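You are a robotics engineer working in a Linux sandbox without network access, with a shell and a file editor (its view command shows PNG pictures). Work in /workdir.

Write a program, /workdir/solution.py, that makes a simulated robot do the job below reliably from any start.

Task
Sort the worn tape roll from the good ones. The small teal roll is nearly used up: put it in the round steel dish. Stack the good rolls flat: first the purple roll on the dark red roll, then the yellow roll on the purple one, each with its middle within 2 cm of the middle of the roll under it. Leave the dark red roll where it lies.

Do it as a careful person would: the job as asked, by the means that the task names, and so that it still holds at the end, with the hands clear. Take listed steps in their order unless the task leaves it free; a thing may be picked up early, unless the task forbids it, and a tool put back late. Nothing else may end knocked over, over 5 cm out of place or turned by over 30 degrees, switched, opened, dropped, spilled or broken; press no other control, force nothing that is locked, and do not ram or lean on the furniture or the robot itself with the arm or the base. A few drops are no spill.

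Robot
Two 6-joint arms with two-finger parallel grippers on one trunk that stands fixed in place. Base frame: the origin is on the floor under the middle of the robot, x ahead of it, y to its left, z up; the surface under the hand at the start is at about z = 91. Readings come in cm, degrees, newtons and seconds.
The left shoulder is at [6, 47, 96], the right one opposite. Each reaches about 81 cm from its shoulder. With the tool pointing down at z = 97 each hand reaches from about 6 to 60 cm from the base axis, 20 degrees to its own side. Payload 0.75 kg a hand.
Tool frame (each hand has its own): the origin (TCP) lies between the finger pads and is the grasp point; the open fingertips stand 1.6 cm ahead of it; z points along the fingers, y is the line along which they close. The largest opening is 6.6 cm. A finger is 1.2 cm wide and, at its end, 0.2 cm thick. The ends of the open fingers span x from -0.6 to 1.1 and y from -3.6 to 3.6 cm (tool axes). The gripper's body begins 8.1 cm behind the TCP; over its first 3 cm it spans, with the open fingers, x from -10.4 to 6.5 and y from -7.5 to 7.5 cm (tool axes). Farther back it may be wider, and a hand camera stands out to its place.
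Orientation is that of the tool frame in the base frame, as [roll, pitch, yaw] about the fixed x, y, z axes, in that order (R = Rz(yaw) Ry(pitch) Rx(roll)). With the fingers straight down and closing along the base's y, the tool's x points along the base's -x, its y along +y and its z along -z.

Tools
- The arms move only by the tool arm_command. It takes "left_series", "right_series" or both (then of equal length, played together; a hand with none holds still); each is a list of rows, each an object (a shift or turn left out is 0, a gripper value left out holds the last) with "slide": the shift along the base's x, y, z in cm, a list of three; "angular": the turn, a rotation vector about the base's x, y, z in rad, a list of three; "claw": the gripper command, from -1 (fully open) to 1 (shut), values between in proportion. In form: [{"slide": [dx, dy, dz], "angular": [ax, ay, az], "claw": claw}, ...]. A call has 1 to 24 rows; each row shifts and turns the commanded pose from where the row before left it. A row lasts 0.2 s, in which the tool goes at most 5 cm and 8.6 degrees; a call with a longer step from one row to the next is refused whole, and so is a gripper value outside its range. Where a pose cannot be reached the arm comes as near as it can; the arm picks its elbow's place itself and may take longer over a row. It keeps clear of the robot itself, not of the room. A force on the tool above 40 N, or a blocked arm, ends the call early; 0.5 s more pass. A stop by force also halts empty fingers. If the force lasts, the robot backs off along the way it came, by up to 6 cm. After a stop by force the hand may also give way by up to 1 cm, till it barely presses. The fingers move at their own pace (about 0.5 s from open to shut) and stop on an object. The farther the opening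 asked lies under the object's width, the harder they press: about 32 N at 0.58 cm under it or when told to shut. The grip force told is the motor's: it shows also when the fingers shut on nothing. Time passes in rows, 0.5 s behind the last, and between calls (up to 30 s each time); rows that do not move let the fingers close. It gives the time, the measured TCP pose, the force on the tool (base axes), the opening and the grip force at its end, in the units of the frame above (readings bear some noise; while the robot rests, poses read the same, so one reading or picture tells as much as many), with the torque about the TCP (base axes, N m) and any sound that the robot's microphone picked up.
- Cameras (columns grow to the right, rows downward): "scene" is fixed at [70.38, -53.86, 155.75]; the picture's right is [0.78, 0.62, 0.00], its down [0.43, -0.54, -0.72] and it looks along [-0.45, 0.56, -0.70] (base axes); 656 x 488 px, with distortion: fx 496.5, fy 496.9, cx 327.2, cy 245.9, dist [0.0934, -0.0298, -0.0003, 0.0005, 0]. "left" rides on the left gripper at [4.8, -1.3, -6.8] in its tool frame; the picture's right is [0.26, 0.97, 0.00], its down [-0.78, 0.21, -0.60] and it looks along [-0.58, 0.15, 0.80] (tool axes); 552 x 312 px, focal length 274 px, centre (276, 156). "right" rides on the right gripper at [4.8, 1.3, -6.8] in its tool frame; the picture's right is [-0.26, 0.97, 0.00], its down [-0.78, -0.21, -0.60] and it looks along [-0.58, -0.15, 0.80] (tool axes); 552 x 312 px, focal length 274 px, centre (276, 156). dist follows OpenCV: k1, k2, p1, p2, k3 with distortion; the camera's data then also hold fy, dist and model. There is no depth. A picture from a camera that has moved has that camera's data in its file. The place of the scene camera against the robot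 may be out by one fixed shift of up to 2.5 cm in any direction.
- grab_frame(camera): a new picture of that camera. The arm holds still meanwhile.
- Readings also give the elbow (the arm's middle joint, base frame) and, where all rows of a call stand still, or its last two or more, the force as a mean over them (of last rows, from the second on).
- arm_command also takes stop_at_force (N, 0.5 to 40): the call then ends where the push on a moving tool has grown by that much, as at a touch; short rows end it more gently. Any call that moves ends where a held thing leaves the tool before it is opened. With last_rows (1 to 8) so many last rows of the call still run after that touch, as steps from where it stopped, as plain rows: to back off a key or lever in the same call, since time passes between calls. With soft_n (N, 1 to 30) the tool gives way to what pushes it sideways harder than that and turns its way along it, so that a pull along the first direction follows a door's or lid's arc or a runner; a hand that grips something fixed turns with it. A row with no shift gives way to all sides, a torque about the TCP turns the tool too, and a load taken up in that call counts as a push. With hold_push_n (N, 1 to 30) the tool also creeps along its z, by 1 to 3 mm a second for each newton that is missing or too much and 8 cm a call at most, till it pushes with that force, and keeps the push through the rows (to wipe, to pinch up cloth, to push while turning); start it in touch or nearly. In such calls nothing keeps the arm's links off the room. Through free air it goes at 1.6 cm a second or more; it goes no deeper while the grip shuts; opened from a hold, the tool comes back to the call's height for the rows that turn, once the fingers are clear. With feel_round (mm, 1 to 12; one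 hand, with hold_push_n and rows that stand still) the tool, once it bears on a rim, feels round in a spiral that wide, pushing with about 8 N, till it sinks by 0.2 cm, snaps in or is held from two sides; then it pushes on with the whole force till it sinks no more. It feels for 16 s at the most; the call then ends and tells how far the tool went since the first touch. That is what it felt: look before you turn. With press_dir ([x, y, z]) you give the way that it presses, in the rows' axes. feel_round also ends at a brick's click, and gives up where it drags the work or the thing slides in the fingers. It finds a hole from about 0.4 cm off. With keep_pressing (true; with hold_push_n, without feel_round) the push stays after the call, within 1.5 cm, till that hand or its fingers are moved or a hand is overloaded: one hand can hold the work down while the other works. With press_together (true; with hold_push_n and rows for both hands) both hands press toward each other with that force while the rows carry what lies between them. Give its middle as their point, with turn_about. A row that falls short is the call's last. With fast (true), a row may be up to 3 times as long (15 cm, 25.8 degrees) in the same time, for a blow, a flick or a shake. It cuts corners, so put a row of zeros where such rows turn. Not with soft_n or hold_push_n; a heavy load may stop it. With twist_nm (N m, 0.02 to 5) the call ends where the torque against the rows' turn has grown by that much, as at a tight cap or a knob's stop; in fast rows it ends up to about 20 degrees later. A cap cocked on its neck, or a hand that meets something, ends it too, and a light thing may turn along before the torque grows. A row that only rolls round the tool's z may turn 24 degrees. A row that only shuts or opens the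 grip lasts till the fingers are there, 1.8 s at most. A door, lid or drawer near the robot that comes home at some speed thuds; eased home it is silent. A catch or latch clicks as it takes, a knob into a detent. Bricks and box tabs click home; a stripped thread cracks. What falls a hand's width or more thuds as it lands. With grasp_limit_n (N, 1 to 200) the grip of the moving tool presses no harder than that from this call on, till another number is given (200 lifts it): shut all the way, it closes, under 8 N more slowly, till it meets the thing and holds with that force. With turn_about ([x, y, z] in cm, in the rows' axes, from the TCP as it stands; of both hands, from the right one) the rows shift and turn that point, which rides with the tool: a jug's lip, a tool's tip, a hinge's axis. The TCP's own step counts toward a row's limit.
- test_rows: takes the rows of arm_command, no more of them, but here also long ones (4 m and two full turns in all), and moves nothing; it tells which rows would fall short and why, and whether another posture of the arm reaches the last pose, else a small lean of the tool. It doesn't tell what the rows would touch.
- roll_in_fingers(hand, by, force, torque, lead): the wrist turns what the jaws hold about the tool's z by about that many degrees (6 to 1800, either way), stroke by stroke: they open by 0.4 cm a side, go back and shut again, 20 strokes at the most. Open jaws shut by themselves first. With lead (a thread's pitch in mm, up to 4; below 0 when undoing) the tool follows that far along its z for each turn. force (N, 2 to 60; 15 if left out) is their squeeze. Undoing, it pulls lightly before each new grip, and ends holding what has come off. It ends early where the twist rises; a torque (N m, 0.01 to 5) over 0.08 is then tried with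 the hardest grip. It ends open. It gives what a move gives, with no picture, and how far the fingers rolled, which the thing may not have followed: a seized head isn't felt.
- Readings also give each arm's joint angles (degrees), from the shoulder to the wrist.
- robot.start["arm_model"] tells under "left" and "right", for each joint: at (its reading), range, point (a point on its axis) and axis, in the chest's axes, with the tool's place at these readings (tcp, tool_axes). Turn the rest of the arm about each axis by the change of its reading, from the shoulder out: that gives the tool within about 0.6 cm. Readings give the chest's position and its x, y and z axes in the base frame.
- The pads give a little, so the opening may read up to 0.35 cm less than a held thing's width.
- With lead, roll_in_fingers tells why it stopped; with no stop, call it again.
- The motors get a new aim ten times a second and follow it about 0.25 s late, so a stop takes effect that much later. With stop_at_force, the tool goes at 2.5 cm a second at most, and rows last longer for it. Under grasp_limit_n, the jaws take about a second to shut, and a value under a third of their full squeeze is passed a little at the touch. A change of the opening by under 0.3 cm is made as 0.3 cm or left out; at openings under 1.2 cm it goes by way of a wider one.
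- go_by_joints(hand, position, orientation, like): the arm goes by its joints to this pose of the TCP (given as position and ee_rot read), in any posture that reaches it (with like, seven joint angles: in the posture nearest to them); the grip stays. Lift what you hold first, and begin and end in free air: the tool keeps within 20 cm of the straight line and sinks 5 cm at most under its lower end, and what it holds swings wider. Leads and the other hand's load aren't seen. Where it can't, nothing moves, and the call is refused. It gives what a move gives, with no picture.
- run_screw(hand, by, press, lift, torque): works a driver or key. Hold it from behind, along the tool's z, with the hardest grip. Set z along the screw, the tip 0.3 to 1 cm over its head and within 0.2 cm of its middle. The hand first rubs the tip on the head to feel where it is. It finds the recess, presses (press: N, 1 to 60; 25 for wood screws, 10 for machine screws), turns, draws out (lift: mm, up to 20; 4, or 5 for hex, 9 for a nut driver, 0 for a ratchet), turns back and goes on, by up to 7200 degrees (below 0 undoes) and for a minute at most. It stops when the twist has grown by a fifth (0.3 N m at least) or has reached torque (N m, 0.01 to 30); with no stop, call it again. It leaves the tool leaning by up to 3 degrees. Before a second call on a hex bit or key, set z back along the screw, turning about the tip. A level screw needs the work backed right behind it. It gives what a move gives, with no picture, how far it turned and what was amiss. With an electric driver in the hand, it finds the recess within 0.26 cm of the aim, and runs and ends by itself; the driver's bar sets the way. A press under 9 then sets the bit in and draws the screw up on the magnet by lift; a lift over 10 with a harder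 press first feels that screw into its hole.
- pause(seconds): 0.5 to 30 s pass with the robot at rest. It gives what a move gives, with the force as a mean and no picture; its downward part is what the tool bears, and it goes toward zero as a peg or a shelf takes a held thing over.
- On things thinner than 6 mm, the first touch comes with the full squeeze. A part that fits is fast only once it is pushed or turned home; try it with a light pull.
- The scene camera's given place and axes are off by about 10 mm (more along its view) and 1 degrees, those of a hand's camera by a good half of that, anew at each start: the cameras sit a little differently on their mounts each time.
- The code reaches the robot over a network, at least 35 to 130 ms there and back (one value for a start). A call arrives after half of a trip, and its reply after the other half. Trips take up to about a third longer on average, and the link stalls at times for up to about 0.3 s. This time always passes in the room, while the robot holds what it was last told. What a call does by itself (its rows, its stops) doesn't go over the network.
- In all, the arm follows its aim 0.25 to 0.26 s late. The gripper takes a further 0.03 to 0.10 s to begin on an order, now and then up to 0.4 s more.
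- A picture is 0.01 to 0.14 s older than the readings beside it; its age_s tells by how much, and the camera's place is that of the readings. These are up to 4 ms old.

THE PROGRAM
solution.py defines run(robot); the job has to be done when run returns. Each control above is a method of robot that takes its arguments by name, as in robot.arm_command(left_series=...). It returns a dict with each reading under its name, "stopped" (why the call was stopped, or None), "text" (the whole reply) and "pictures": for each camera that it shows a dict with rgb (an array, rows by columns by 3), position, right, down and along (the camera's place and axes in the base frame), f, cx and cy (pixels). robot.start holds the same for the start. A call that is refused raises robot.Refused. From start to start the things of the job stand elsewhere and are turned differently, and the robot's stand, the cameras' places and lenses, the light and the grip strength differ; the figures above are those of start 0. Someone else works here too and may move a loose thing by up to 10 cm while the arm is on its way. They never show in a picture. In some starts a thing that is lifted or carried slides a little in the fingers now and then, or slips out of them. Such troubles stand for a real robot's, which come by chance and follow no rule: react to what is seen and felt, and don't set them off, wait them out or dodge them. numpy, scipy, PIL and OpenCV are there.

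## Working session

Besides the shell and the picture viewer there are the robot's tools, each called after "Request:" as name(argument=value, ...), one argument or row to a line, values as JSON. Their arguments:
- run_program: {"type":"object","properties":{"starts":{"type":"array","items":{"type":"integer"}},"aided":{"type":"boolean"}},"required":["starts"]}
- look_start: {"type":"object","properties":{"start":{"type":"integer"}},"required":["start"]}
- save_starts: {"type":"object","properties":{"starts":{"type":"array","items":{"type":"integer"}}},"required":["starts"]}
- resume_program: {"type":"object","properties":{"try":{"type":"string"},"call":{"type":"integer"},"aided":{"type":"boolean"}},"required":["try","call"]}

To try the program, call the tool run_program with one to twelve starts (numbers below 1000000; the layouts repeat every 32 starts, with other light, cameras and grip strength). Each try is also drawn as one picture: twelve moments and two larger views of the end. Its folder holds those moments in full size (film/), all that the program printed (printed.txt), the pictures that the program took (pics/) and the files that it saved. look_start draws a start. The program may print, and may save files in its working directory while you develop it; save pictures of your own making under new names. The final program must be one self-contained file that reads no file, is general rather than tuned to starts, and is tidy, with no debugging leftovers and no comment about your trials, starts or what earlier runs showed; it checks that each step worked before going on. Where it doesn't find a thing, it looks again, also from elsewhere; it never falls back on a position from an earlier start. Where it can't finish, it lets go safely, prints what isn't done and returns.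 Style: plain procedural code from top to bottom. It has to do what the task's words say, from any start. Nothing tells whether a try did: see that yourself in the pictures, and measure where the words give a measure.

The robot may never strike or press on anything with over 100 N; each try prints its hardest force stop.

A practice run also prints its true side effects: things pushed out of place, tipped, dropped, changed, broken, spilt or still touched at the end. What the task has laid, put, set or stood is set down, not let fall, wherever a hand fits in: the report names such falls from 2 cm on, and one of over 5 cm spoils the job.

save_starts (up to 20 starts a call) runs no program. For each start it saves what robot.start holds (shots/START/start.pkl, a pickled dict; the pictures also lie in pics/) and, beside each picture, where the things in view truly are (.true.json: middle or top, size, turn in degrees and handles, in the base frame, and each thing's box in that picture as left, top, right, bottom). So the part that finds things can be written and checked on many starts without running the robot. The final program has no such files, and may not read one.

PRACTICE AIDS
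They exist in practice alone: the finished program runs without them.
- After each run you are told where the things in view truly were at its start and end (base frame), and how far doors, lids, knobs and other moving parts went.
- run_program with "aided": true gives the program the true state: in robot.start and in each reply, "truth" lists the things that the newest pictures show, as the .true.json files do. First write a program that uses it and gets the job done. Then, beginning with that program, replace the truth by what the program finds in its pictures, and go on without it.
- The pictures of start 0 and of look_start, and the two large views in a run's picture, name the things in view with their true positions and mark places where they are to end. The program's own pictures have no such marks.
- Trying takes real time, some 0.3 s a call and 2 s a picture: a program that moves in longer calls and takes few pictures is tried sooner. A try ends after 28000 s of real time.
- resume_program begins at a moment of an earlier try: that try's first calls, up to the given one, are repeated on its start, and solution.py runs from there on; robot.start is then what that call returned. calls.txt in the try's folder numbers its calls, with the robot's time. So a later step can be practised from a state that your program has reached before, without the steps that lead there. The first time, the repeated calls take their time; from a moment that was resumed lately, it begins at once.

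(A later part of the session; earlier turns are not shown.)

View /workdir/dev/sheet_c.png

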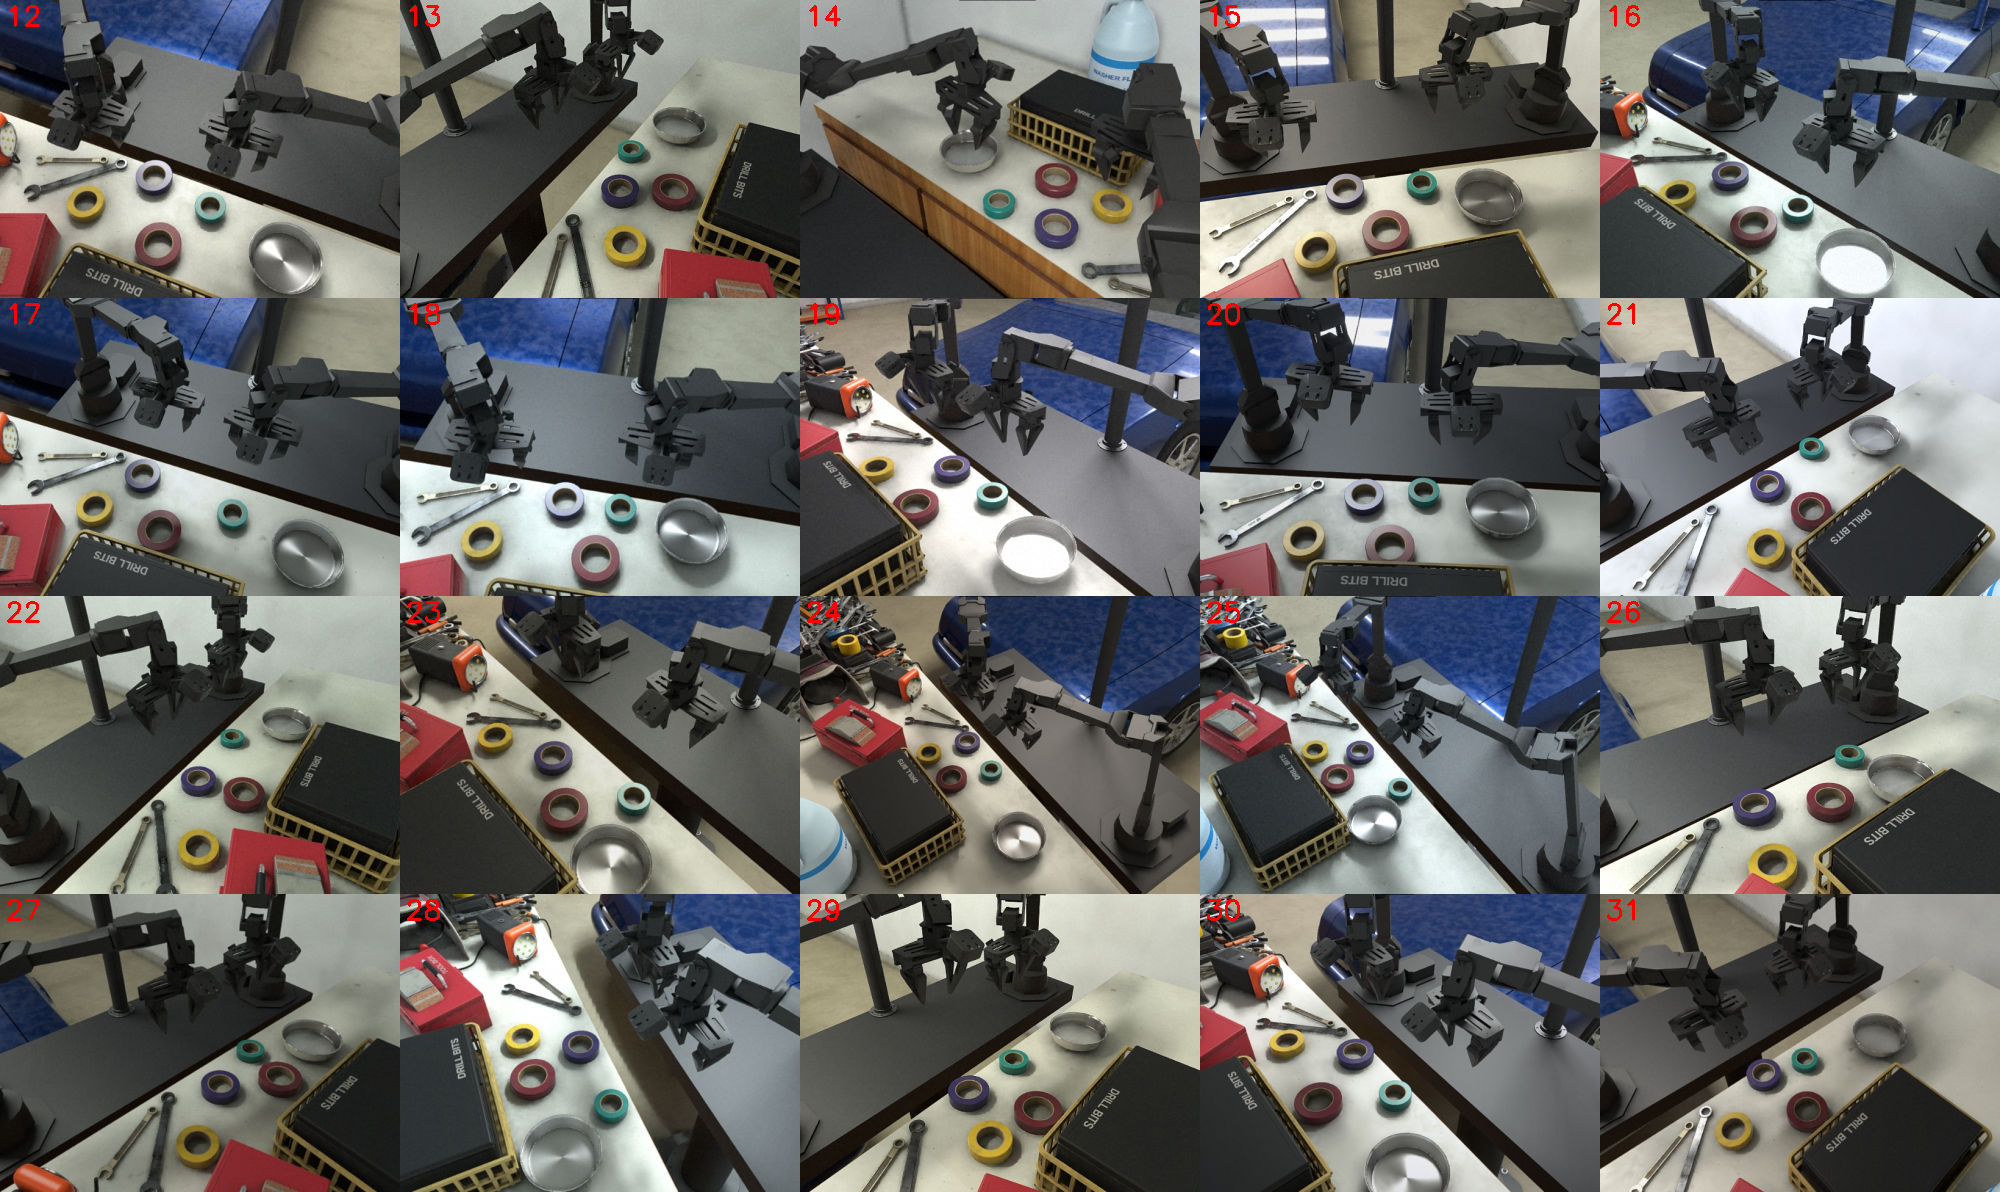

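```bash
cd /workdir; cat > dev/sheet3.py <<'E'
import pickle, numpy as np, cv2, sys
def load(s): return pickle.load(open(f'/workdir/shots/{s}/start.pkl','rb'))
ims=[]
for s in [0,1,3,5,9,12]:
  for c in ('left','right'):
    im=load(s)['pictures'][c]['rgb'][...,::-1].copy()
    cv2.putText(im,str(s)+c,(5,25),0,0.9,(0,0,255),2); ims.append(im)
cv2.imwrite(f'dev/sheet_d.png',np.vstack([np.hstack(ims[i*3:i*3+3]) for i in range(4)]))
a=load(1)['pictures']['scene']['rgb'][0:230,130:480,::-1]
b=load(7)['pictures']['scene']['rgb'][70:300,150:500,::-1]
g=lambda x:(255*(x/255.)**0.55).astype(np.uint8)
cv2.imwrite('dev/grip.png',cv2.resize(np.hstack([g(a),g(b)]),None,fx=2.5,fy=2.5,interpolation=cv2.INTER_CUBIC))
E
python3 dev/sheet3.py
```

```text
(no output)
```

View /workdir/dev/sheet_d.png

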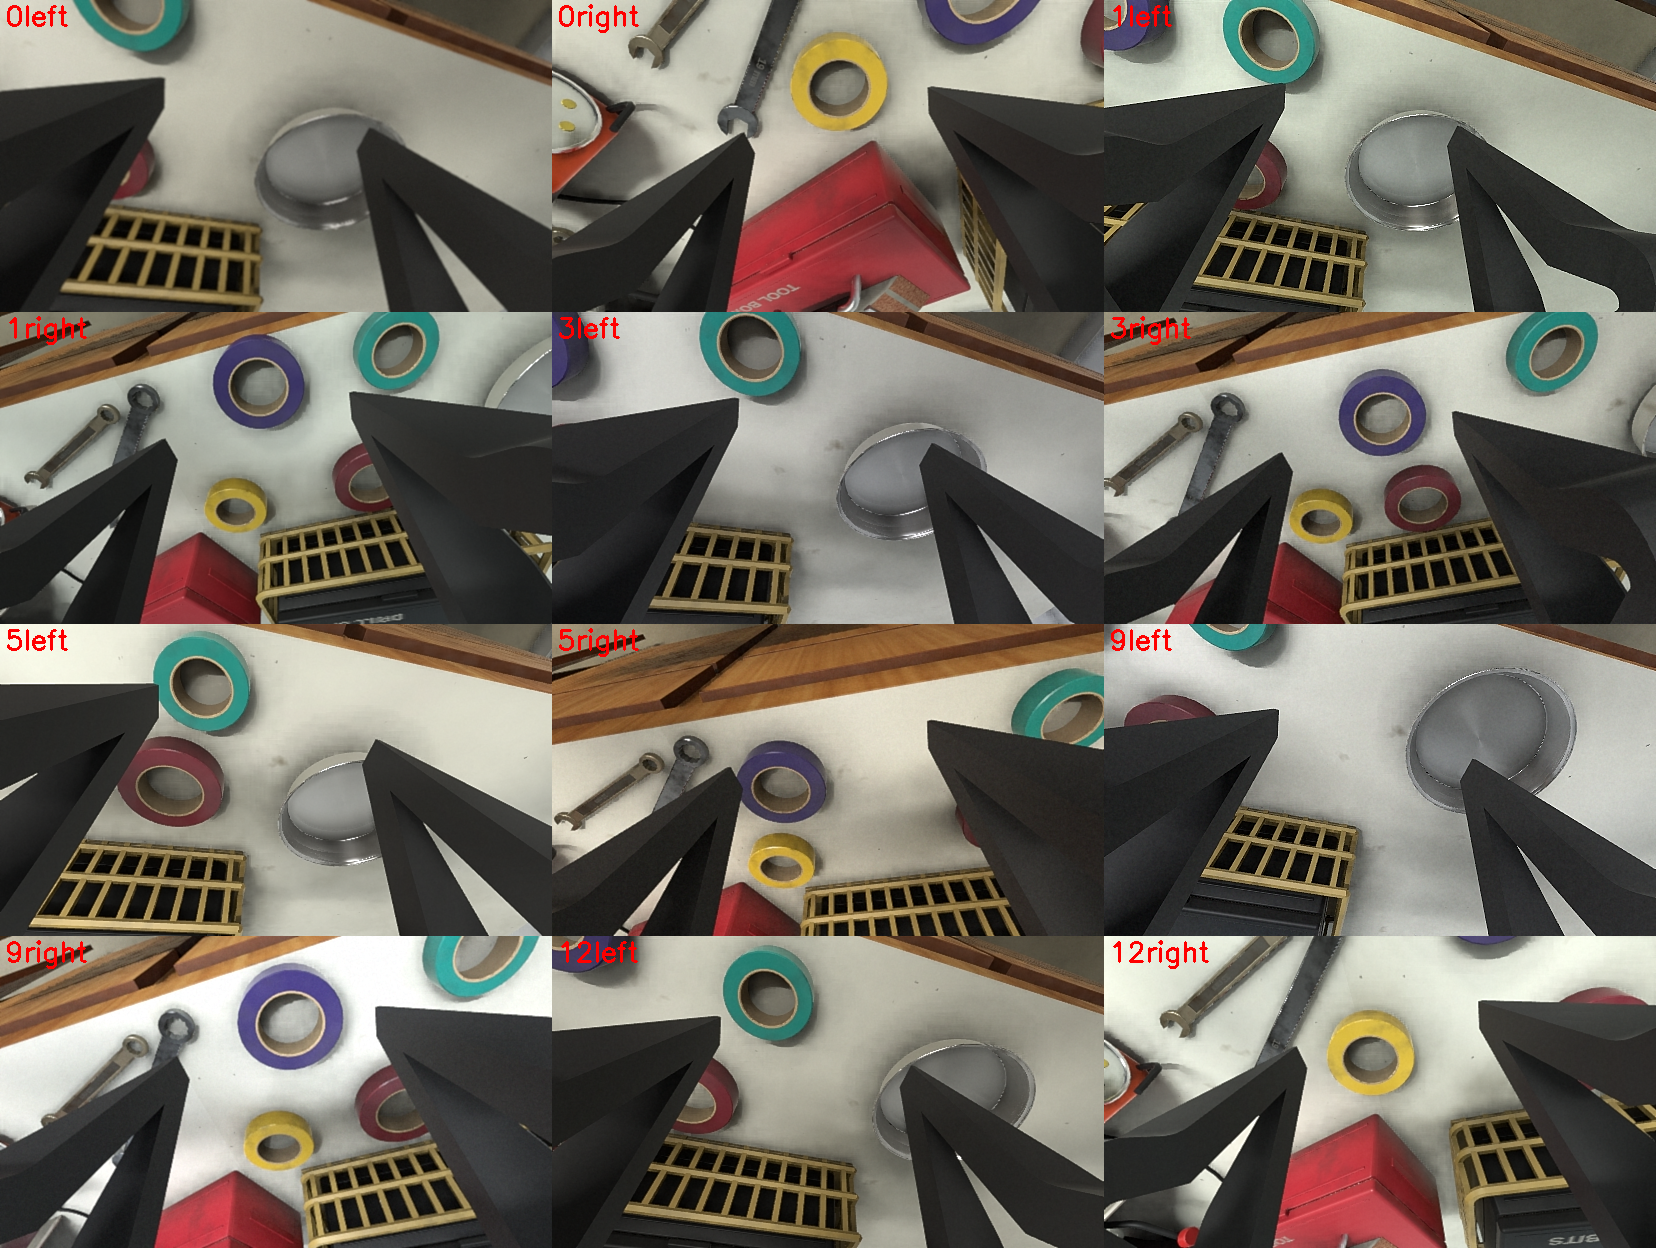

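View /workdir/dev/grip.png

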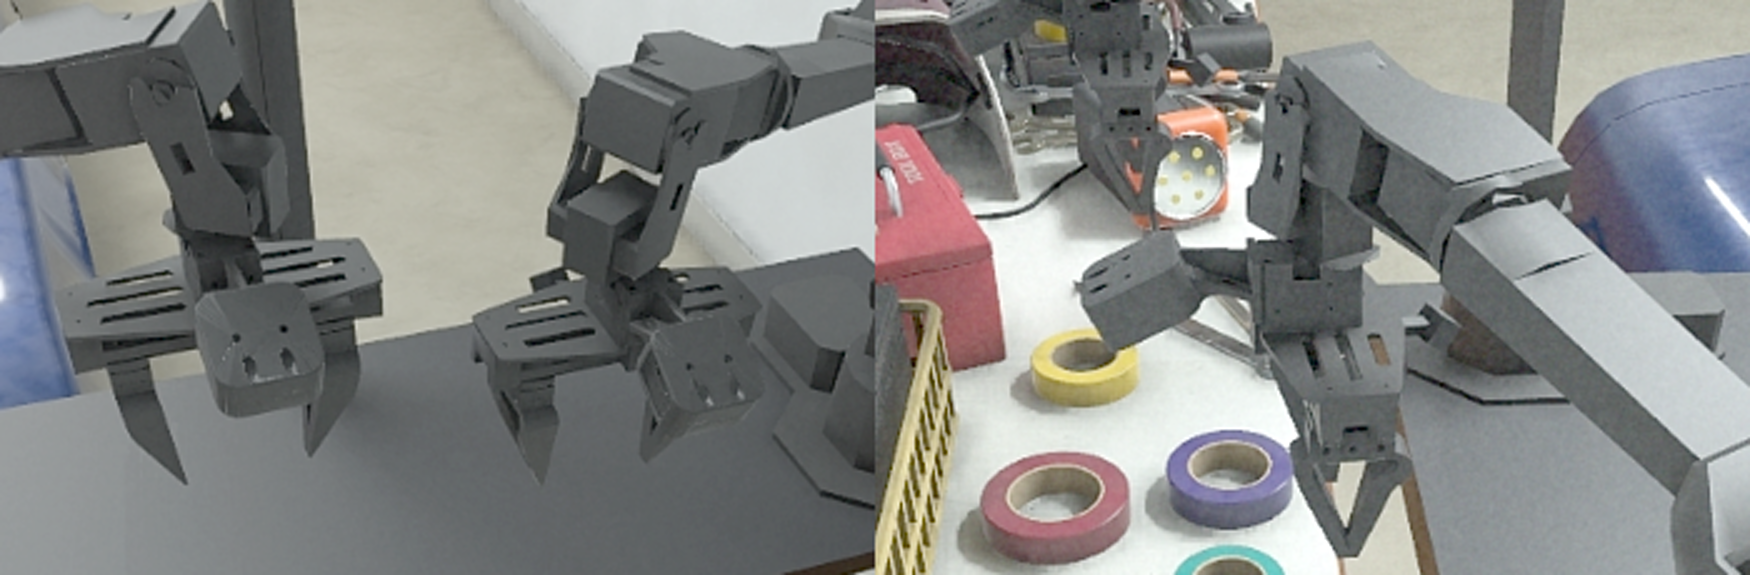

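```bash
cd /workdir; cat > dev/common.py <<'E'
import pickle, json, numpy as np, cv2
NAMES={6.7:'teal',7.8:'yellow',8.3:'purple',9.2:'red'}
def load(s): return pickle.load(open(f'/workdir/shots/{s}/start.pkl','rb'))
def named(things):
    out={}
    for x in things:
        if x['name']=='tape roll':
            k=min(NAMES,key=lambda d:abs(d-max(x['size'])))
            out[NAMES[k]]=x
        elif 'dish' in x['name']: out['dish']=x
    return out
def truth(s,c='scene'): return named(json.load(open(f'/workdir/shots/{s}/pics/000_{c}.true.json'))['things'])
E
cat > dev/crops.py <<'E'
from common import *
rows=[]
for k in ('teal','purple','yellow','red','dish'):
    ims=[]
    for s in range(32):
        im=load(s)['pictures']['scene']['rgb'][...,::-1]
        b=truth(s)[k]['box']; cx,cy=(b[0]+b[2])/2,(b[1]+b[3])/2; w=int(max(b[2]-b[0],b[3]-b[1])*1.15)
        ims.append(cv2.resize(cv2.getRectSubPix(np.ascontiguousarray(im),(w,w),(cx,cy)),(96,96),interpolation=cv2.INTER_CUBIC))
    rows+= [np.hstack(ims[:16]),np.hstack(ims[16:])]
cv2.imwrite('/workdir/dev/crops.png',np.vstack(rows))
E
cd dev; python3 crops.py
```

```text
(no output)
```

View /workdir/dev/crops.png

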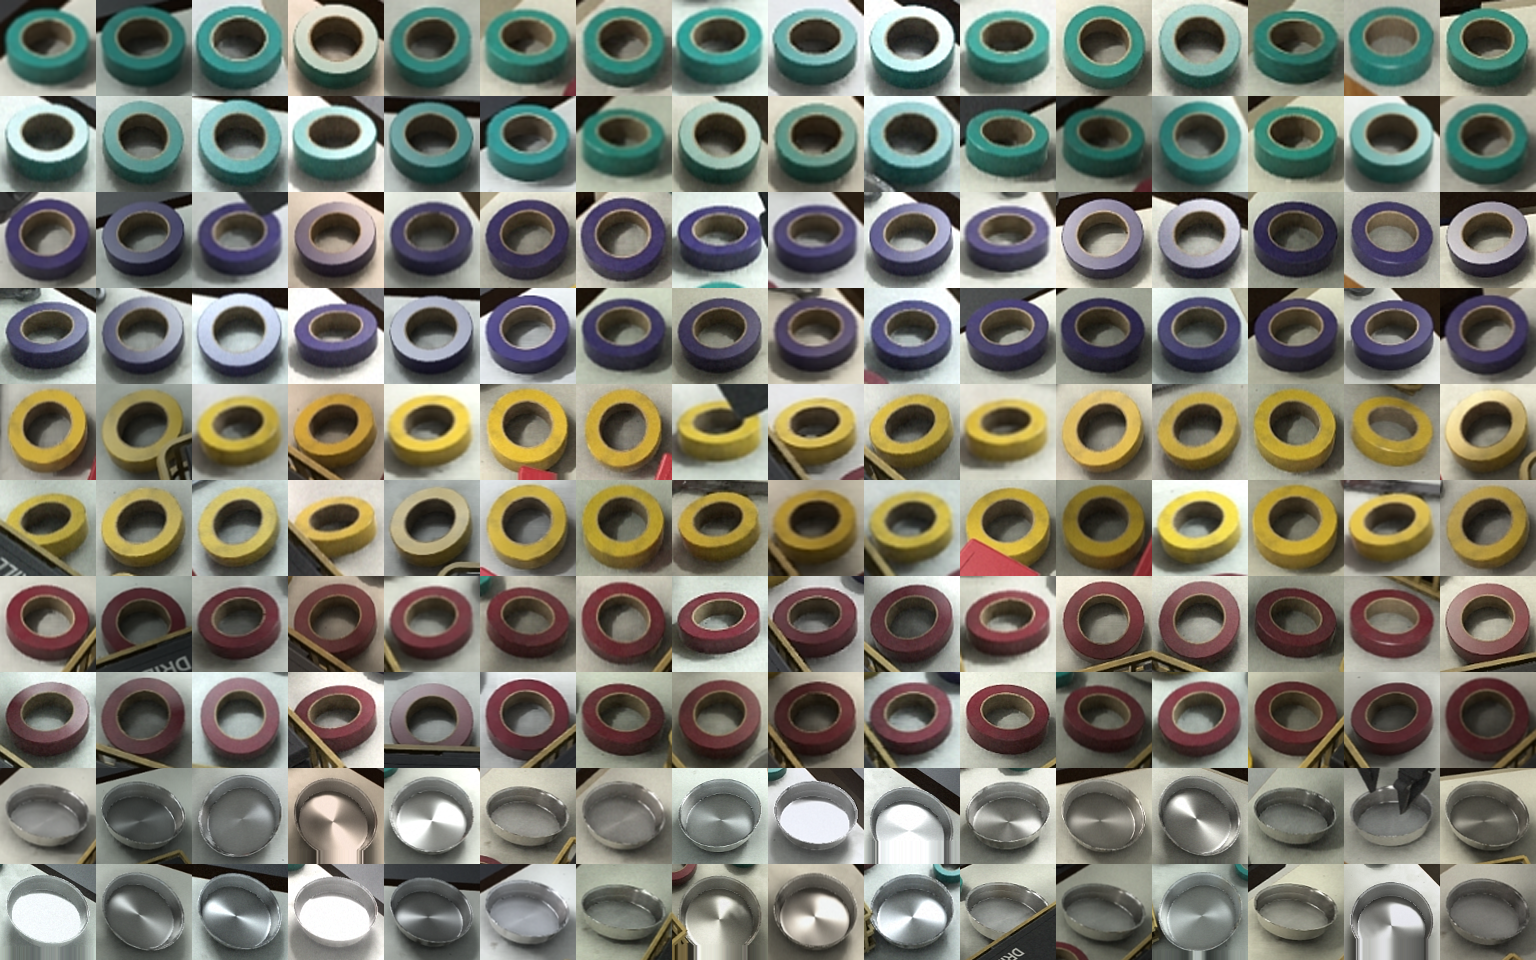

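```bash
cd /workdir; cat > solution.py <<'E'
import numpy as np, pickle, time
from scipy.spatial.transform import Rotation as Rot
LOG=[]
def Rtool(az,tilt,flip=False):
    a,t=np.radians(az),np.radians(tilt)
    d=np.array([np.cos(a),np.sin(a),0]); y=np.array([-np.sin(a),np.cos(a),0])
    z=d*np.sin(t)-np.array([0,0,np.cos(t)])
    if flip: y=-y
    return np.column_stack([np.cross(y,z),y,z])
def run(robot):
    st={'r':robot.start}
    cmd={h:(np.array(robot.start[h+'_position'],float),Rot.from_euler('xyz',robot.start[h+'_ee_rot'],degrees=True).as_matrix()) for h in ('left','right')}
    def move(h,p,R,claw=None,tag='',via=None):
        p0,R0=cmd[h]; p=np.array(p,float)
        rv=Rot.from_matrix(R@R0.T).as_rotvec()
        n=max(1,int(np.ceil(max(np.linalg.norm(p-p0)/3,np.degrees(np.linalg.norm(rv))/8))))
        row={'slide':((p-p0)/n).tolist(),'angular':(rv/n).tolist()}
        if claw is not None: row['claw']=claw
        t=time.time()
        r=robot.arm_command(**{h+'_series':[row]*n})
        cmd[h]=(p,R)
        Rm=Rot.from_euler('xyz',r[h+'_ee_rot'],degrees=True).as_matrix()
        print(tag,h,'want',p,'err',np.round(np.array(r[h+'_position'])-p,2),'rot',np.round(np.degrees(Rot.from_matrix(Rm@R.T).as_rotvec()),1),'F',r[h+'_wrist_force'],'q',r[h+'_joint angles'],r['stopped'],list(r.get('pictures',{})),round(time.time()-t,1),r['time'])
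        st['r']=r
        return r
    def look(c,tag=''):
        r=robot.grab_frame(camera=c); LOG.append((tag,c,r)); return r
    r=move('left',[28,12,115],Rtool(0,0)); print(r['text']); print(r.keys())
    r=look('left'); print(r['text']); print(r.keys())
    try: print(robot.test_rows(right_series=[{'slide':[20,30,-10]}]))
    except Exception as e: print('ERR',e)
    move('right',[32,-22,112],Rtool(30,0)); look('right')
    move('right',[36,-20,104],Rtool(40,0)); look('right')
    move('right',[38,-19,98],Rtool(40,0),claw=0); look('right')
    move('right',[38,-19,104],Rtool(40,30)); look('right')
    move('right',[38,-19,98],Rtool(40,30)); look('right')
    move('right',[42,-8,106],Rtool(45,30)); look('right')
    move('right',[42,-8,112],Rtool(45,0),claw=-1); look('right')
    move('right',[34,-18,112],Rtool(0,0)); look('right'); look('scene')
    move('right',[34,-14,112],Rtool(0,0)); 
    move('left',[34,14,122],Rtool(-90,35)); look('left','shape')
    move('left',[36,10,112],Rtool(-90,50)); look('left','shape')
    move('right',[34,-14,112],Rtool(90,0),claw=0); look('left','shape')
    move('left',[28,12,115],Rtool(0,0))
    move('right',[36,-19,112],Rtool(140,0)); look('right')
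    move('right',[38,-19,108],Rtool(10,30,True)); look('right')
    move('right',[38,-19,99],Rtool(10,30,True)); look('right'); look('scene')
    move('right',[42,-8,106],Rtool(20,30,True)); look('right')
    move('right',[36,-14,116],Rtool(10,30,True)); look('right')
    pickle.dump(LOG,open('log.pkl','wb'))
E
```

```text
(no output)
```

Request:
run_program(
  starts=[0],
  aided=true,
)

```text
start 0: the program ran to its end; ended at 34 s after 39 calls; force stops 0; side effects: none; picture: runs/003_start0/film.png
truly, at the start (base frame, cm): tape roll middle [29.2, -2.2, 92.2], turned -90.0 degrees; steel parts dish middle [39.7, 16.9, 93.1], turned -47.0 degrees; tape roll middle [38.3, -19.2, 92.2], turned -12.0 degrees; tape roll middle [44.9, -5.4, 92.2], turned 6.0 degrees; tape roll middle [43.1, -31.4, 92.2], turned -104.0 degrees; 19 mm wrench middle [36.7, -34.6, 91.4], turned -46.0 degrees; 13 mm wrench middle [32.7, -38.9, 91.4], turned -68.0 degrees; tool box lid middle [62.7, -38.6, 101.1], turned to -0.0 degrees (shut 0.0, open 105.0); sanding block middle [65.5, -37.0, 103.5], turned -66.0 degrees; tool box middle [62.8, -38.5, 95.6], turned -68.0 degrees; work lamp middle [39.3, -60.8, 96.4], turned -66.0 degrees; drill bit case lid middle [64.5, -3.5, 103.2], turned to -0.0 degrees (shut 0.0, open 105.0); second drawer middle [46.1, -3.9, 75.7], slid to 0.0 (shut 0.0, open 42.0); drill bit case middle [64.5, -3.5, 96.9], turned -88.0 degrees; basket middle [64.5, -3.5, 96.2], turned -88.0 degrees
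truly, at the end (base frame, cm): tape roll middle [29.2, -2.2, 92.2], turned -90.0 degrees; steel parts dish middle [39.7, 16.9, 93.1], turned -47.0 degrees; tape roll middle [38.3, -19.2, 92.2], turned -12.0 degrees; tape roll middle [44.9, -5.4, 92.2], turned 6.0 degrees; tape roll middle [43.1, -31.4, 92.2], turned -104.0 degrees; 19 mm wrench middle [36.7, -34.6, 91.4], turned -46.0 degrees; drill bit case lid middle [64.5, -3.5, 103.2], turned to -0.0 degrees (shut 0.0, open 105.0); 13 mm wrench middle [32.7, -38.9, 91.4], turned -68.0 degrees; drill bit case middle [64.5, -3.5, 96.9], turned -88.0 degrees; basket middle [64.5, -3.5, 96.2], turned -88.0 degrees; tool box lid middle [62.7, -38.6, 101.1], turned to -0.0 degrees (shut 0.0, open 105.0); sanding block middle [65.5, -37.0, 103.5], turned -66.0 degrees; tool box middle [62.8, -38.5, 95.6], turned -68.0 degrees
truly, parts that move: tool box lid turns from 0 (shut) to 105 (open) degrees: -0 at the start, -0 to -0 on the way, -0 at the end; drill bit case lid turns from 0 (shut) to 105 (open) degrees: -0 at the start, -0 to -0 on the way, -0 at the end; second drawer slides from 0 (shut) to 420 (open) mm: 0 at the start, 0 to 0 on the way, 0 at the end
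1.3 4.2
 right want [ 38. -19.  98.] err [-0.28  0.05  0.54] rot [ 0.6 -0.3  0. ] F [0.9, 1.7, 6.0] q [41.4, 13.1, 0.0, 87.1, 0.3, 79.2, 1.3] None [] 1.0 5.4
 right want [ 38. -19. 104.] err [ 0.12  0.13 -0.76] rot [-0.2  1.1  0.2] F [11.3, 9.9, 2.9] q [41.3, -4.5, 0.0, 105.4, -0.1, 50.2, 1.2] None [] 1.5 7.0
 right want [ 38. -19.  98.] err [-0.13 -0.09  0.79] rot [ 0.8 -0.3  0.3] F [0.8, 0.4, 6.5] q [41.3, -3.7, 0.0, 113.9, -0.3, 39.2, 1.2] None [] 1.2 8.1
 right want [ 42.  -8. 106.] err [-0.2  -0.43 -0.15] rot [0.2 0.1 0. ] F [-11.0, -11.4, -7.0] q [47.6, 13.2, 0.0, 78.2, -1.3, 58.6, 2.9] None [] 1.6 9.7
 right want [ 42.  -8. 112.] err [-0.13  0.05 -2.13] rot [ 6.3 -5.9  0.1] F [-14.5, -15.3, -9.9] q [47.4, 39.5, 0.0, 22.1, 0.0, 109.9, 2.2] None [] 2.0 11.0
 right want [ 34. -18. 112.] err [ 0.55  0.46 -2.64] rot [-1.  -8.6  0.4] F [11.2, 11.6, 6.3] q [49.3, 6.9, 0.0, 75.3, -7.1, 92.8, 48.2] None [] 1.6 12.8
 right want [ 34. -14. 112.] err [-0.11 -0.19 -1.55] rot [-0.3 -9.3  0.3] F [-8.7, -11.9, -9.4] q [53.1, 11.3, 0.0, 67.3, -7.6, 95.9, 51.7] None [] 1.0 13.9
 left want [ 34.  14. 122.] err [-0.01  0.03  0.25] rot [ 0.1  1.5 -0.1] F [-14.7, 10.4, -17.4] q [37.2, 5.5, 0.0, 58.1, 28.1, 94.1, -44.9] None [] 2.7 16.8
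 left want [ 36.  10. 112.] err [ 0.16  0.18 -0.14] rot [ 0.9  1.9 -1.2] F [10.0, -7.8, 6.7] q [35.2, 3.5, 0.0, 87.7, 44.6, 65.3, -65.9] None [] 1.6 18.2
 right want [ 34. -14. 112.] err [-0.13 -0.08 -1.62] rot [ 9.1  0.8 -0.2] F [-12.0, -11.0, -9.4] q [46.6, 10.9, 0.0, 68.1, 6.8, 94.9, -42.3] None [] 2.9 21.3
 left want [ 28.  12. 115.] err [-0.03  0.07  0.46] rot [-0.6 -0.5 -0.2] F [-10.9, 19.5, -17.4] q [57.9, 15.0, 0.0, 51.5, -0.1, 112.8, 57.6] None [] 3.2 24.6
 right want [ 36. -19. 112.] err [-0.18  0.02 -1.65] rot [ 5.5  8.3 -0.2] F [-13.4, -9.1, -9.6] q [38.6, 12.8, 0.0, 65.4, 9.7, 104.5, -99.0] None [] 3.0 26.6
 right want [ 38. -19. 108.] err [ 0.21  0.14 -2.63] rot [-3.5 11.2 -1. ] F [11.4, 12.2, 4.5] q [46.9, 3.8, 0.0, 88.6, -12.8, 74.1, -140.6] None [] 2.5 28.9
 right want [ 38. -19.  99.] err [-0.07 -0.05 -1.3 ] rot [-2.4  9.8 -0.6] F [2.0, 1.0, 5.6] q [47.0, 4.5, 0.0, 102.9, -14.8, 57.8, -136.3] None [] 1.2 30.1
 right want [ 42.  -8. 106.] err [ 0.   -0.48 -1.84] rot [-4.4  9.7 -0.8] F [-11.2, -15.3, -7.3] q [51.0, 22.8, 0.0, 64.0, -11.0, 77.1, -147.6] None [] 2.0 31.9
 right want [ 36. -14. 116.] err [ 0.3   0.22 -3.27] rot [-4.2 11.4  0.1] F [0.6, 0.2, -7.6] q [53.7, 11.1, 0.0, 64.5, -13.7, 92.3, -139.0] None [] 1.6 33.7
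```

```bash
cd /workdir; ls runs/003_start0 runs/003_start0/pics | head -70 | tr '\n' ' '; head -c 4200 runs/003_start0/printed.txt; echo; head -8 runs/003_start0/calls.txt | cut -c1-300
cat > dev/montage.py <<'E'
import pickle,sys,cv2,numpy as np
L=pickle.load(open(sys.argv[1],'rb'))
idx=eval(sys.argv[2]); cols=int(sys.argv[3]); sc=float(sys.argv[4]) if len(sys.argv)>4 else 1
ims=[]
for i in idx:
    tag,c,r=L[i]
    im=r['pictures'][c]['rgb'][...,::-1].copy()
    if tag=='shape': im=(255*(im/255.)**0.55).astype(np.uint8)
    im=cv2.resize(im,(int(552*sc),int(312*sc)),interpolation=cv2.INTER_AREA); cv2.putText(im,f'{i} {tag}',(5,20),0,0.6,(0,0,255),2); ims.append(im)
while len(ims)%cols: ims.append(ims[0]*0)
cv2.imwrite('/workdir/dev/m.png',np.vstack([np.hstack(ims[i:i+cols]) for i in range(0,len(ims),cols)]))
E
python3 dev/montage.py runs/003_start0/log.pkl "[2,3,4,5,6,10,11,12,14,15,17,18]" 3
```

```text
runs/003_start0: calls.txt film film.png log.pkl pics printed.txt solution.py  runs/003_start0/pics: 000_left.json 000_left.png 000_right.json 000_right.png 000_scene.json 000_scene.png 002_left.json 002_left.png 005_right.json 005_right.png 007_right.json 007_right.png 010_right.json 010_right.png 012_right.json 012_right.png 014_right.json 014_right.png 016_right.json 016_right.png 019_right.json 019_right.png 021_right.json 021_right.png 022_scene.json 022_scene.png 025_left.json 025_left.png 028_left.json 028_left.png 030_left.json 030_left.png 034_right.json 034_right.png 036_right.json 036_right.png 039_right.json 039_right.png 040_scene.json 040_scene.png 042_right.json 042_right.png 044_right.json 044_right.png  left want [ 28.  12. 115.] err [ 0.31 -0.6  -0.9 ] rot [ 1.3  0.8 -0. ] F [-1.0, 1.4, -10.2] q [57.9, 17.6, 0.0, 50.4, 0.0, 113.6, 57.8] None [] 1.3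 1.2
time: 1.2
left_position: [28.31, 11.4, 114.1]
left_ee_rot: [178.7, -0.8, 180.0]
left_wrist_force: [-1.0, 1.4, -10.2]
left_ft_torque: [-0.3, -0.26, 0.03]
left_opening: 6.6
left_gripper_force: 0.0
left_joint angles: [57.9, 17.6, 0.0, 50.4, 0.0, 113.6, 57.8]
left_elbow: [13.81, 34.5, 122.81]
right_position: [38.44, -31.53, 108.63]
right_ee_rot: [-179.8, -0.5, -180.0]
right_wrist_force: [-2.2, -0.7, -1.6]
right_ft_torque: [0.0, -0.17, -0.04]
right_opening: 6.6
right_gripper_force: 0.0
right_joint angles: [25.5, 0.6, 0.0, 84.3, 0.1, 95.7, 25.4]
right_elbow: [11.61, -44.3, 125.89]
left joints allow a turn about the tool's z of: [230.0, -110.0]
chest position: [-0.01, -0.02, 96.02]
chest axes: [[1.0, 0.0, 0.0], [0.0, 1.0, 0.0], [0.0, 0.0, 1.0]]
dict_keys(['stopped', 'text', 'time', 'left_position', 'left_ee_rot', 'left_wrist_force', 'left_ft_torque', 'left_opening', 'left_gripper_force', 'left_joint angles', 'left_elbow', 'right_position', 'right_ee_rot', 'right_wrist_force', 'right_ft_torque', 'right_opening', 'right_gripper_force', 'right_joint angles', 'right_elbow', "left joints allow a turn about the tool's z of", 'chest position', 'chest axes', 'truth', 'pictures'])
taken
dict_keys(['stopped', 'text', 'taken', 'truth', 'pictures'])
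{'stopped': None, 'text': 'right hand would fall short: row 1 (row 1: the arm is stretched; short by 16.6 cm and 0.0 degrees; no clear posture reaches the last pose from here)', 'right hand would fall short': 'row 1 (row 1: the arm is stretched; short by 16.6 cm and 0.0 degrees; no clear posture reaches the last pose from here)', 'truth': [{'name': 'tape roll', 'centre': [29.2, -2.2, 92.2], 'size': [6.7, 6.7, 2.4], 'yaw': -90.0, 'tilt': 0, 'foot_top_z': [91.0, 93.4]}, {'name': 'steel parts dish', 'centre': [39.7, 16.9, 93.1], 'size': [15.0, 14.6, 4.2], 'yaw': -47.0, 'tilt': 0, 'foot_top_z': [91.0, 95.2]}, {'name': 'tape roll', 'centre': [38.3, -19.2, 92.2], 'size': [8.3, 8.3, 2.4], 'yaw': -12.0, 'tilt': 0, 'foot_top_z': [91.0, 93.4]}, {'name': 'tape roll', 'centre': [44.9, -5.4, 92.2], 'size': [9.2, 9.2, 2.4], 'yaw': 6.0, 'tilt': 0, 'foot_top_z': [91.0, 93.4]}, {'name': 'tape roll', 'centre': [43.1, -31.4, 92.2], 'size': [7.8, 7.8, 2.4], 'yaw': -104.0, 'tilt': 0, 'foot_top_z': [91.0, 93.4]}, {'name': '19 mm wrench', 'centre': [36.7, -34.6, 91.4], 'size': [25.1, 4.0, 0.9], 'yaw': -46.0, 'tilt': 0, 'foot_top_z': [91.0, 91.9]}, {'name': '13 mm wrench', 'centre': [32.7, -38.9, 91.4], 'size': [18.3, 2.7, 0.7], 'yaw': -68.0, 'tilt': 0, 'foot_top_z': [91.0, 91.7]}, {'name': 'tool box lid', 'centre': [62.7, -38.6, 101.1], 'handles': [[55.0, -41.7, 100.8]], 'moves': 'turns', 'axis': [-0.37, 0.93, 0.0], 'pivot': [70.2, -35.5, 100.2], 'now': -0.0, 'shut_open': [0.0, 105.0]}, {'name': 'sanding block', 'centre': [65.5, -37.0, 103.5], 'size': [17.0, 6.6, 3.4], 'yaw': -66.0, 'tilt': 0, 'foot_top_z': [101.8, 105.2]}, {'name': 'tool box', 'centre': [62.8, -38.5, 95.6], 'size': [26.0, 16.0, 9.2], 'yaw': -68.0, 'tilt': 0, 'foot_top_z': [91.0, 100.2]}, {'name': 'work lamp', 'centre': [39.3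, -60.8, 96.4], 'size': [22.8, 10.4, 10.8], 'yaw': -66.0, 'tilt': 0, 'foot_top_z': [91.0, 101.8]}, {'name': 'drill bit case lid', 'centre': [64.5, -3.5, 103.2], 'handles': [[54.6, -3.9, 103.0]], 'moves': 'turns', 'axis': [-0.03, 1.0, 0.0], 'pivot': [74.0, -3.2, 102.4], 'now': -0.0, 'shut_open': [0.0, 105.0]}, {'name': 'drill bit case', 'centre': [64.5, -3.5, 96.9], 'size': [30.0, 19.0, 10.9], 'yaw': -88.0, 'tilt': 0, 'foot_top_z': [91.5, 102.4]}, {'name': 'basket', 'centre': [64.5, -3.5, 96.2], 'size': [34.8, 23.8, 10.5], 'yaw': -88.0, 'tilt': 0, 'foot_top_z': [91.0, 101.5]}], 'pictures': {}}
 right want [ 32. -22. 112.] err [-0.05 -0.25  0.12] rot [ 0.5 -0.1 -0.5] F [-8.8, -9.2, -10.1] q [43.5, 0.8, 0.0, 77.4, 0.3, 101.5, 14.0] None [] 1.4 2.8
 right want [ 36. -20. 104.] err [-0.31  0.15  0.44] rot [ 0.6 -0.2  0. ] F [1.2, 2.4, 5.4] q [42.3, 8.0, 0.0, 82.8, 0.3, 88.7, 2.3] None [] 1.3 4.2
 right want [ 38. -19.  98.] err [-0.28  0.05  0.54] rot [ 0.6 -0.3  0. ] F [0.9, 1.7, 6.0]
1 1.2 s arm_command
2 1.2 s grab_frame
3 1.3 s test_rows
4 2.8 s arm_command
5 2.9 s grab_frame
6 4.2 s arm_command
7 4.3 s grab_frame
8 5.4 s arm_command
```

View /workdir/dev/m.png

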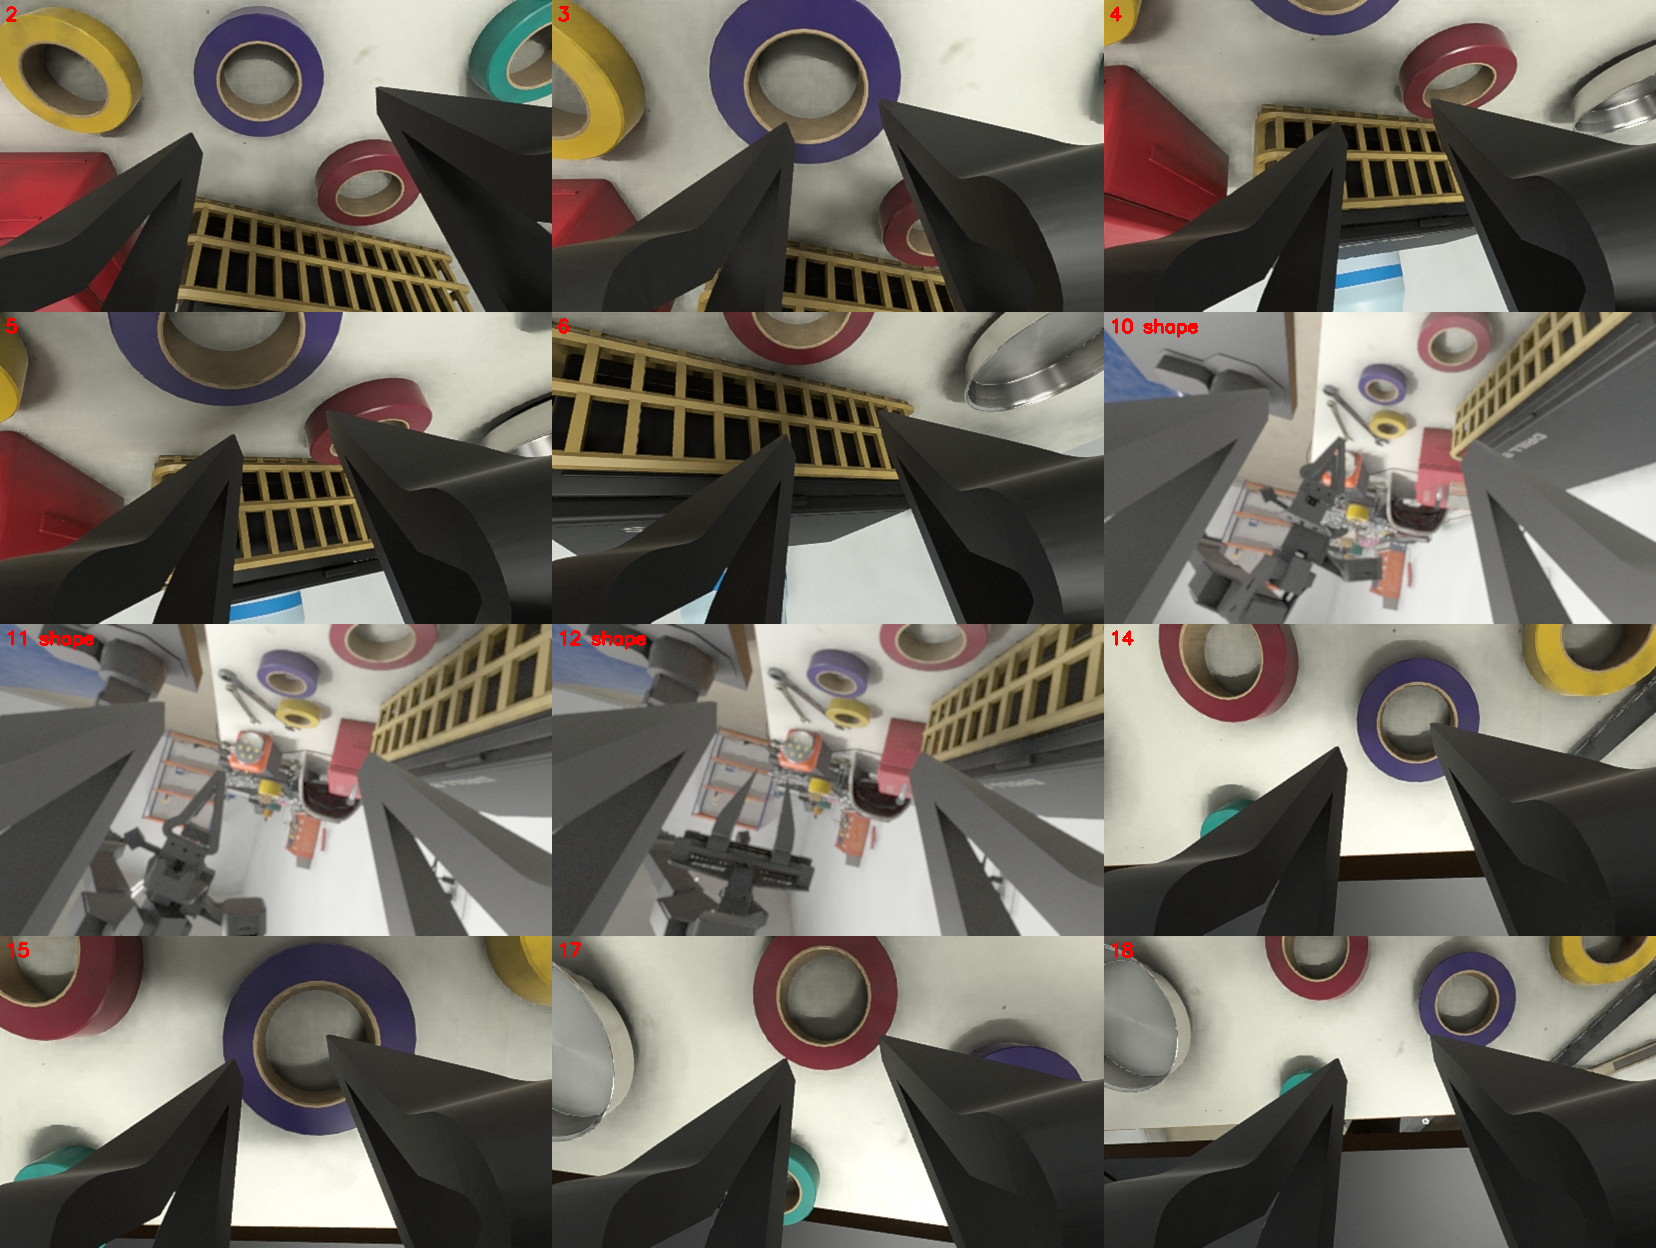

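```bash
cd /workdir/dev; cat > col.py <<'E'
from common import *
import matplotlib
E
python3 col.py 2>&1 | tail -1; cat > col.py <<'E'
from common import *
def balance(rgb):
    im=rgb.astype(np.float32)/255
    s=im[::4,::4].reshape(-1,3); mx=s.max(1); mn=s.min(1)
    ok=(mx>0.35)&(mx<0.97)&(mx-mn<0.3*mx)
    c=s[ok]/s[ok].mean(1,keepdims=True)
    g=np.median(c,0)
    return im/g,g
H={'teal':172,'purple':255,'yellow':48,'red':350}
for cam in ('scene','left','right'):
  for k in H:
    out=[]
    for s in range(32):
        t=truth(s,cam)
        if k not in t or 'box' not in t[k]: continue
        im,g=balance(load(s)['pictures'][cam]['rgb'])
        b=t[k]['box']; c=im[max(b[1],0):b[3],max(b[0],0):b[2]]
        if c.size<900: continue
        hsv=cv2.cvtColor(np.ascontiguousarray(c),cv2.COLOR_RGB2HSV).reshape(-1,3)
        dh=(hsv[:,0]-H[k]+180)%360-180
        m=(abs(dh)<(12 if k=='yellow' else 25))&(hsv[:,1]>(0.5 if k=='yellow' else 0.25))&(hsv[:,2]>0.15)
        if m.sum()<200: continue
        out.append([*np.percentile(dh[m],[10,50,90])+H[k],*np.percentile(hsv[m,1],[10,50,90]),*np.percentile(hsv[m,2],[10,50,90])])
    if not out: continue
    out=np.array(out); np.set_printoptions(precision=2,suppress=True,linewidth=200)
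    print(cam,k,len(out),'\n min',out.min(0),'\n max',out.max(0))
gs=np.array([balance(load(s)['pictures'][c]['rgb'])[1] for s in range(32) for c in ('scene','left','right')]); print(gs.min(0),gs.max(0))
L=pickle.load(open('../runs/003_start0/log.pkl','rb'))
im,g=balance(L[3][2]['pictures']['right']['rgb']); hsv=cv2.cvtColor(im,cv2.COLOR_RGB2HSV)
print('core',hsv[130,255],hsv[100,203],hsv[31,250],'tool',hsv[205,30],'fing',hsv[200,200],hsv[150,450],'bask',hsv[265,290],'yel',hsv[100,60],hsv[100,80])
im,g=balance(L[6][2]['pictures']['right']['rgb']); hsv=cv2.cvtColor(im,cv2.COLOR_RGB2HSV)
m=(hsv[...,1]>0.3)&(hsv[...,2]>0.3)&(abs(hsv[...,0]-45)<20); print('basket',np.percentile(hsv[m],[5,50,95],axis=0))
im,g=balance(L[2][2]['pictures']['right']['rgb']); hsv=cv2.cvtColor(im,cv2.COLOR_RGB2HSV)[160:240,:90]
m=(hsv[...,1]>0.3); print('toolbox',np.percentile(hsv[m],[5,50,95],axis=0))
E
python3 col.py
```

```text
ModuleNotFoundError: No module named 'matplotlib'
scene teal 32 
 min [161.4  167.89 171.77   0.26   0.3    0.5    0.17   0.22   0.31] 
 max [171.95 179.9  184.62   0.4    0.59   0.68   0.38   0.66   0.75]
scene purple 30 
 min [239.96 246.98 249.4    0.25   0.28   0.33   0.16   0.19   0.22] 
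 max [251.45 255.76 261.43   0.32   0.43   0.51   0.32   0.55   0.64]
scene yellow 32 
 min [37.89 41.57 44.07  0.51  0.53  0.65  0.19  0.25  0.31] 
 max [43.28 46.7  48.27  0.58  0.7   0.75  0.67  0.95  1.01]
scene red 31 
 min [345.18 348.79 358.65   0.26   0.32   0.4    0.18   0.25   0.31] 
 max [352.55 356.37 365.86   0.37   0.51   0.6    0.33   0.54   0.63]
left teal 31 
 min [170.52 177.36 178.81   0.3    0.46   0.61   0.25   0.43   0.46] 
 max [178.   179.56 181.56   0.48   0.66   0.72   0.53   0.61   0.63]
left purple 22 
 min [238.98 245.76 249.51   0.26   0.3    0.35   0.18   0.22   0.36] 
 max [248.87 251.41 257.16   0.41   0.47   0.53   0.37   0.52   0.53]
left red 25 
 min [344.48 348.28 353.62   0.28   0.39   0.44   0.17   0.21   0.24] 
 max [354.92 357.13 366.83   0.41   0.57   0.62   0.37   0.47   0.51]
right teal 16 
 min [172.53 176.05 178.87   0.34   0.53   0.67   0.32   0.38   0.4 ] 
 max [175.94 178.96 180.07   0.44   0.65   0.72   0.55   0.64   0.67]
right purple 30 
 min [242.52 245.03 247.29   0.3    0.37   0.42   0.29   0.33   0.34] 
 max [249.21 250.7  254.48   0.44   0.49   0.53   0.51   0.56   0.58]
right yellow 32 
 min [43.21 44.41 45.46  0.55  0.63  0.67  0.35  0.45  0.53] 
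 max [45.44 46.73 47.49  0.58  0.67  0.72  0.73  0.85  0.93]
right red 32 
 min [347.21 349.51 353.74   0.28   0.37   0.46   0.17   0.19   0.21] 
 max [352.82 357.21 367.13   0.39   0.51   0.63   0.41   0.48   0.54]
[0.93 1.   0.87] [1.11 1.05 1.07]
core [33.06  0.28  0.45] [34.26  0.29  0.35] [32.32  0.22  0.68] tool [356.57   0.67   0.51] fing [230.96   0.02   0.17] [227.94   0.02   0.22] bask [41.27  0.54  0.29] yel [46.27  0.66  0.72] [44.35  0.51  0.4 ]
basket [[34.19  0.31  0.33]
 [40.59  0.44  0.49]
 [42.31  0.53  0.68]]
toolbox [[353.99   0.59   0.45]
 [355.31   0.68   0.62]
 [357.13   0.73   0.68]]
```

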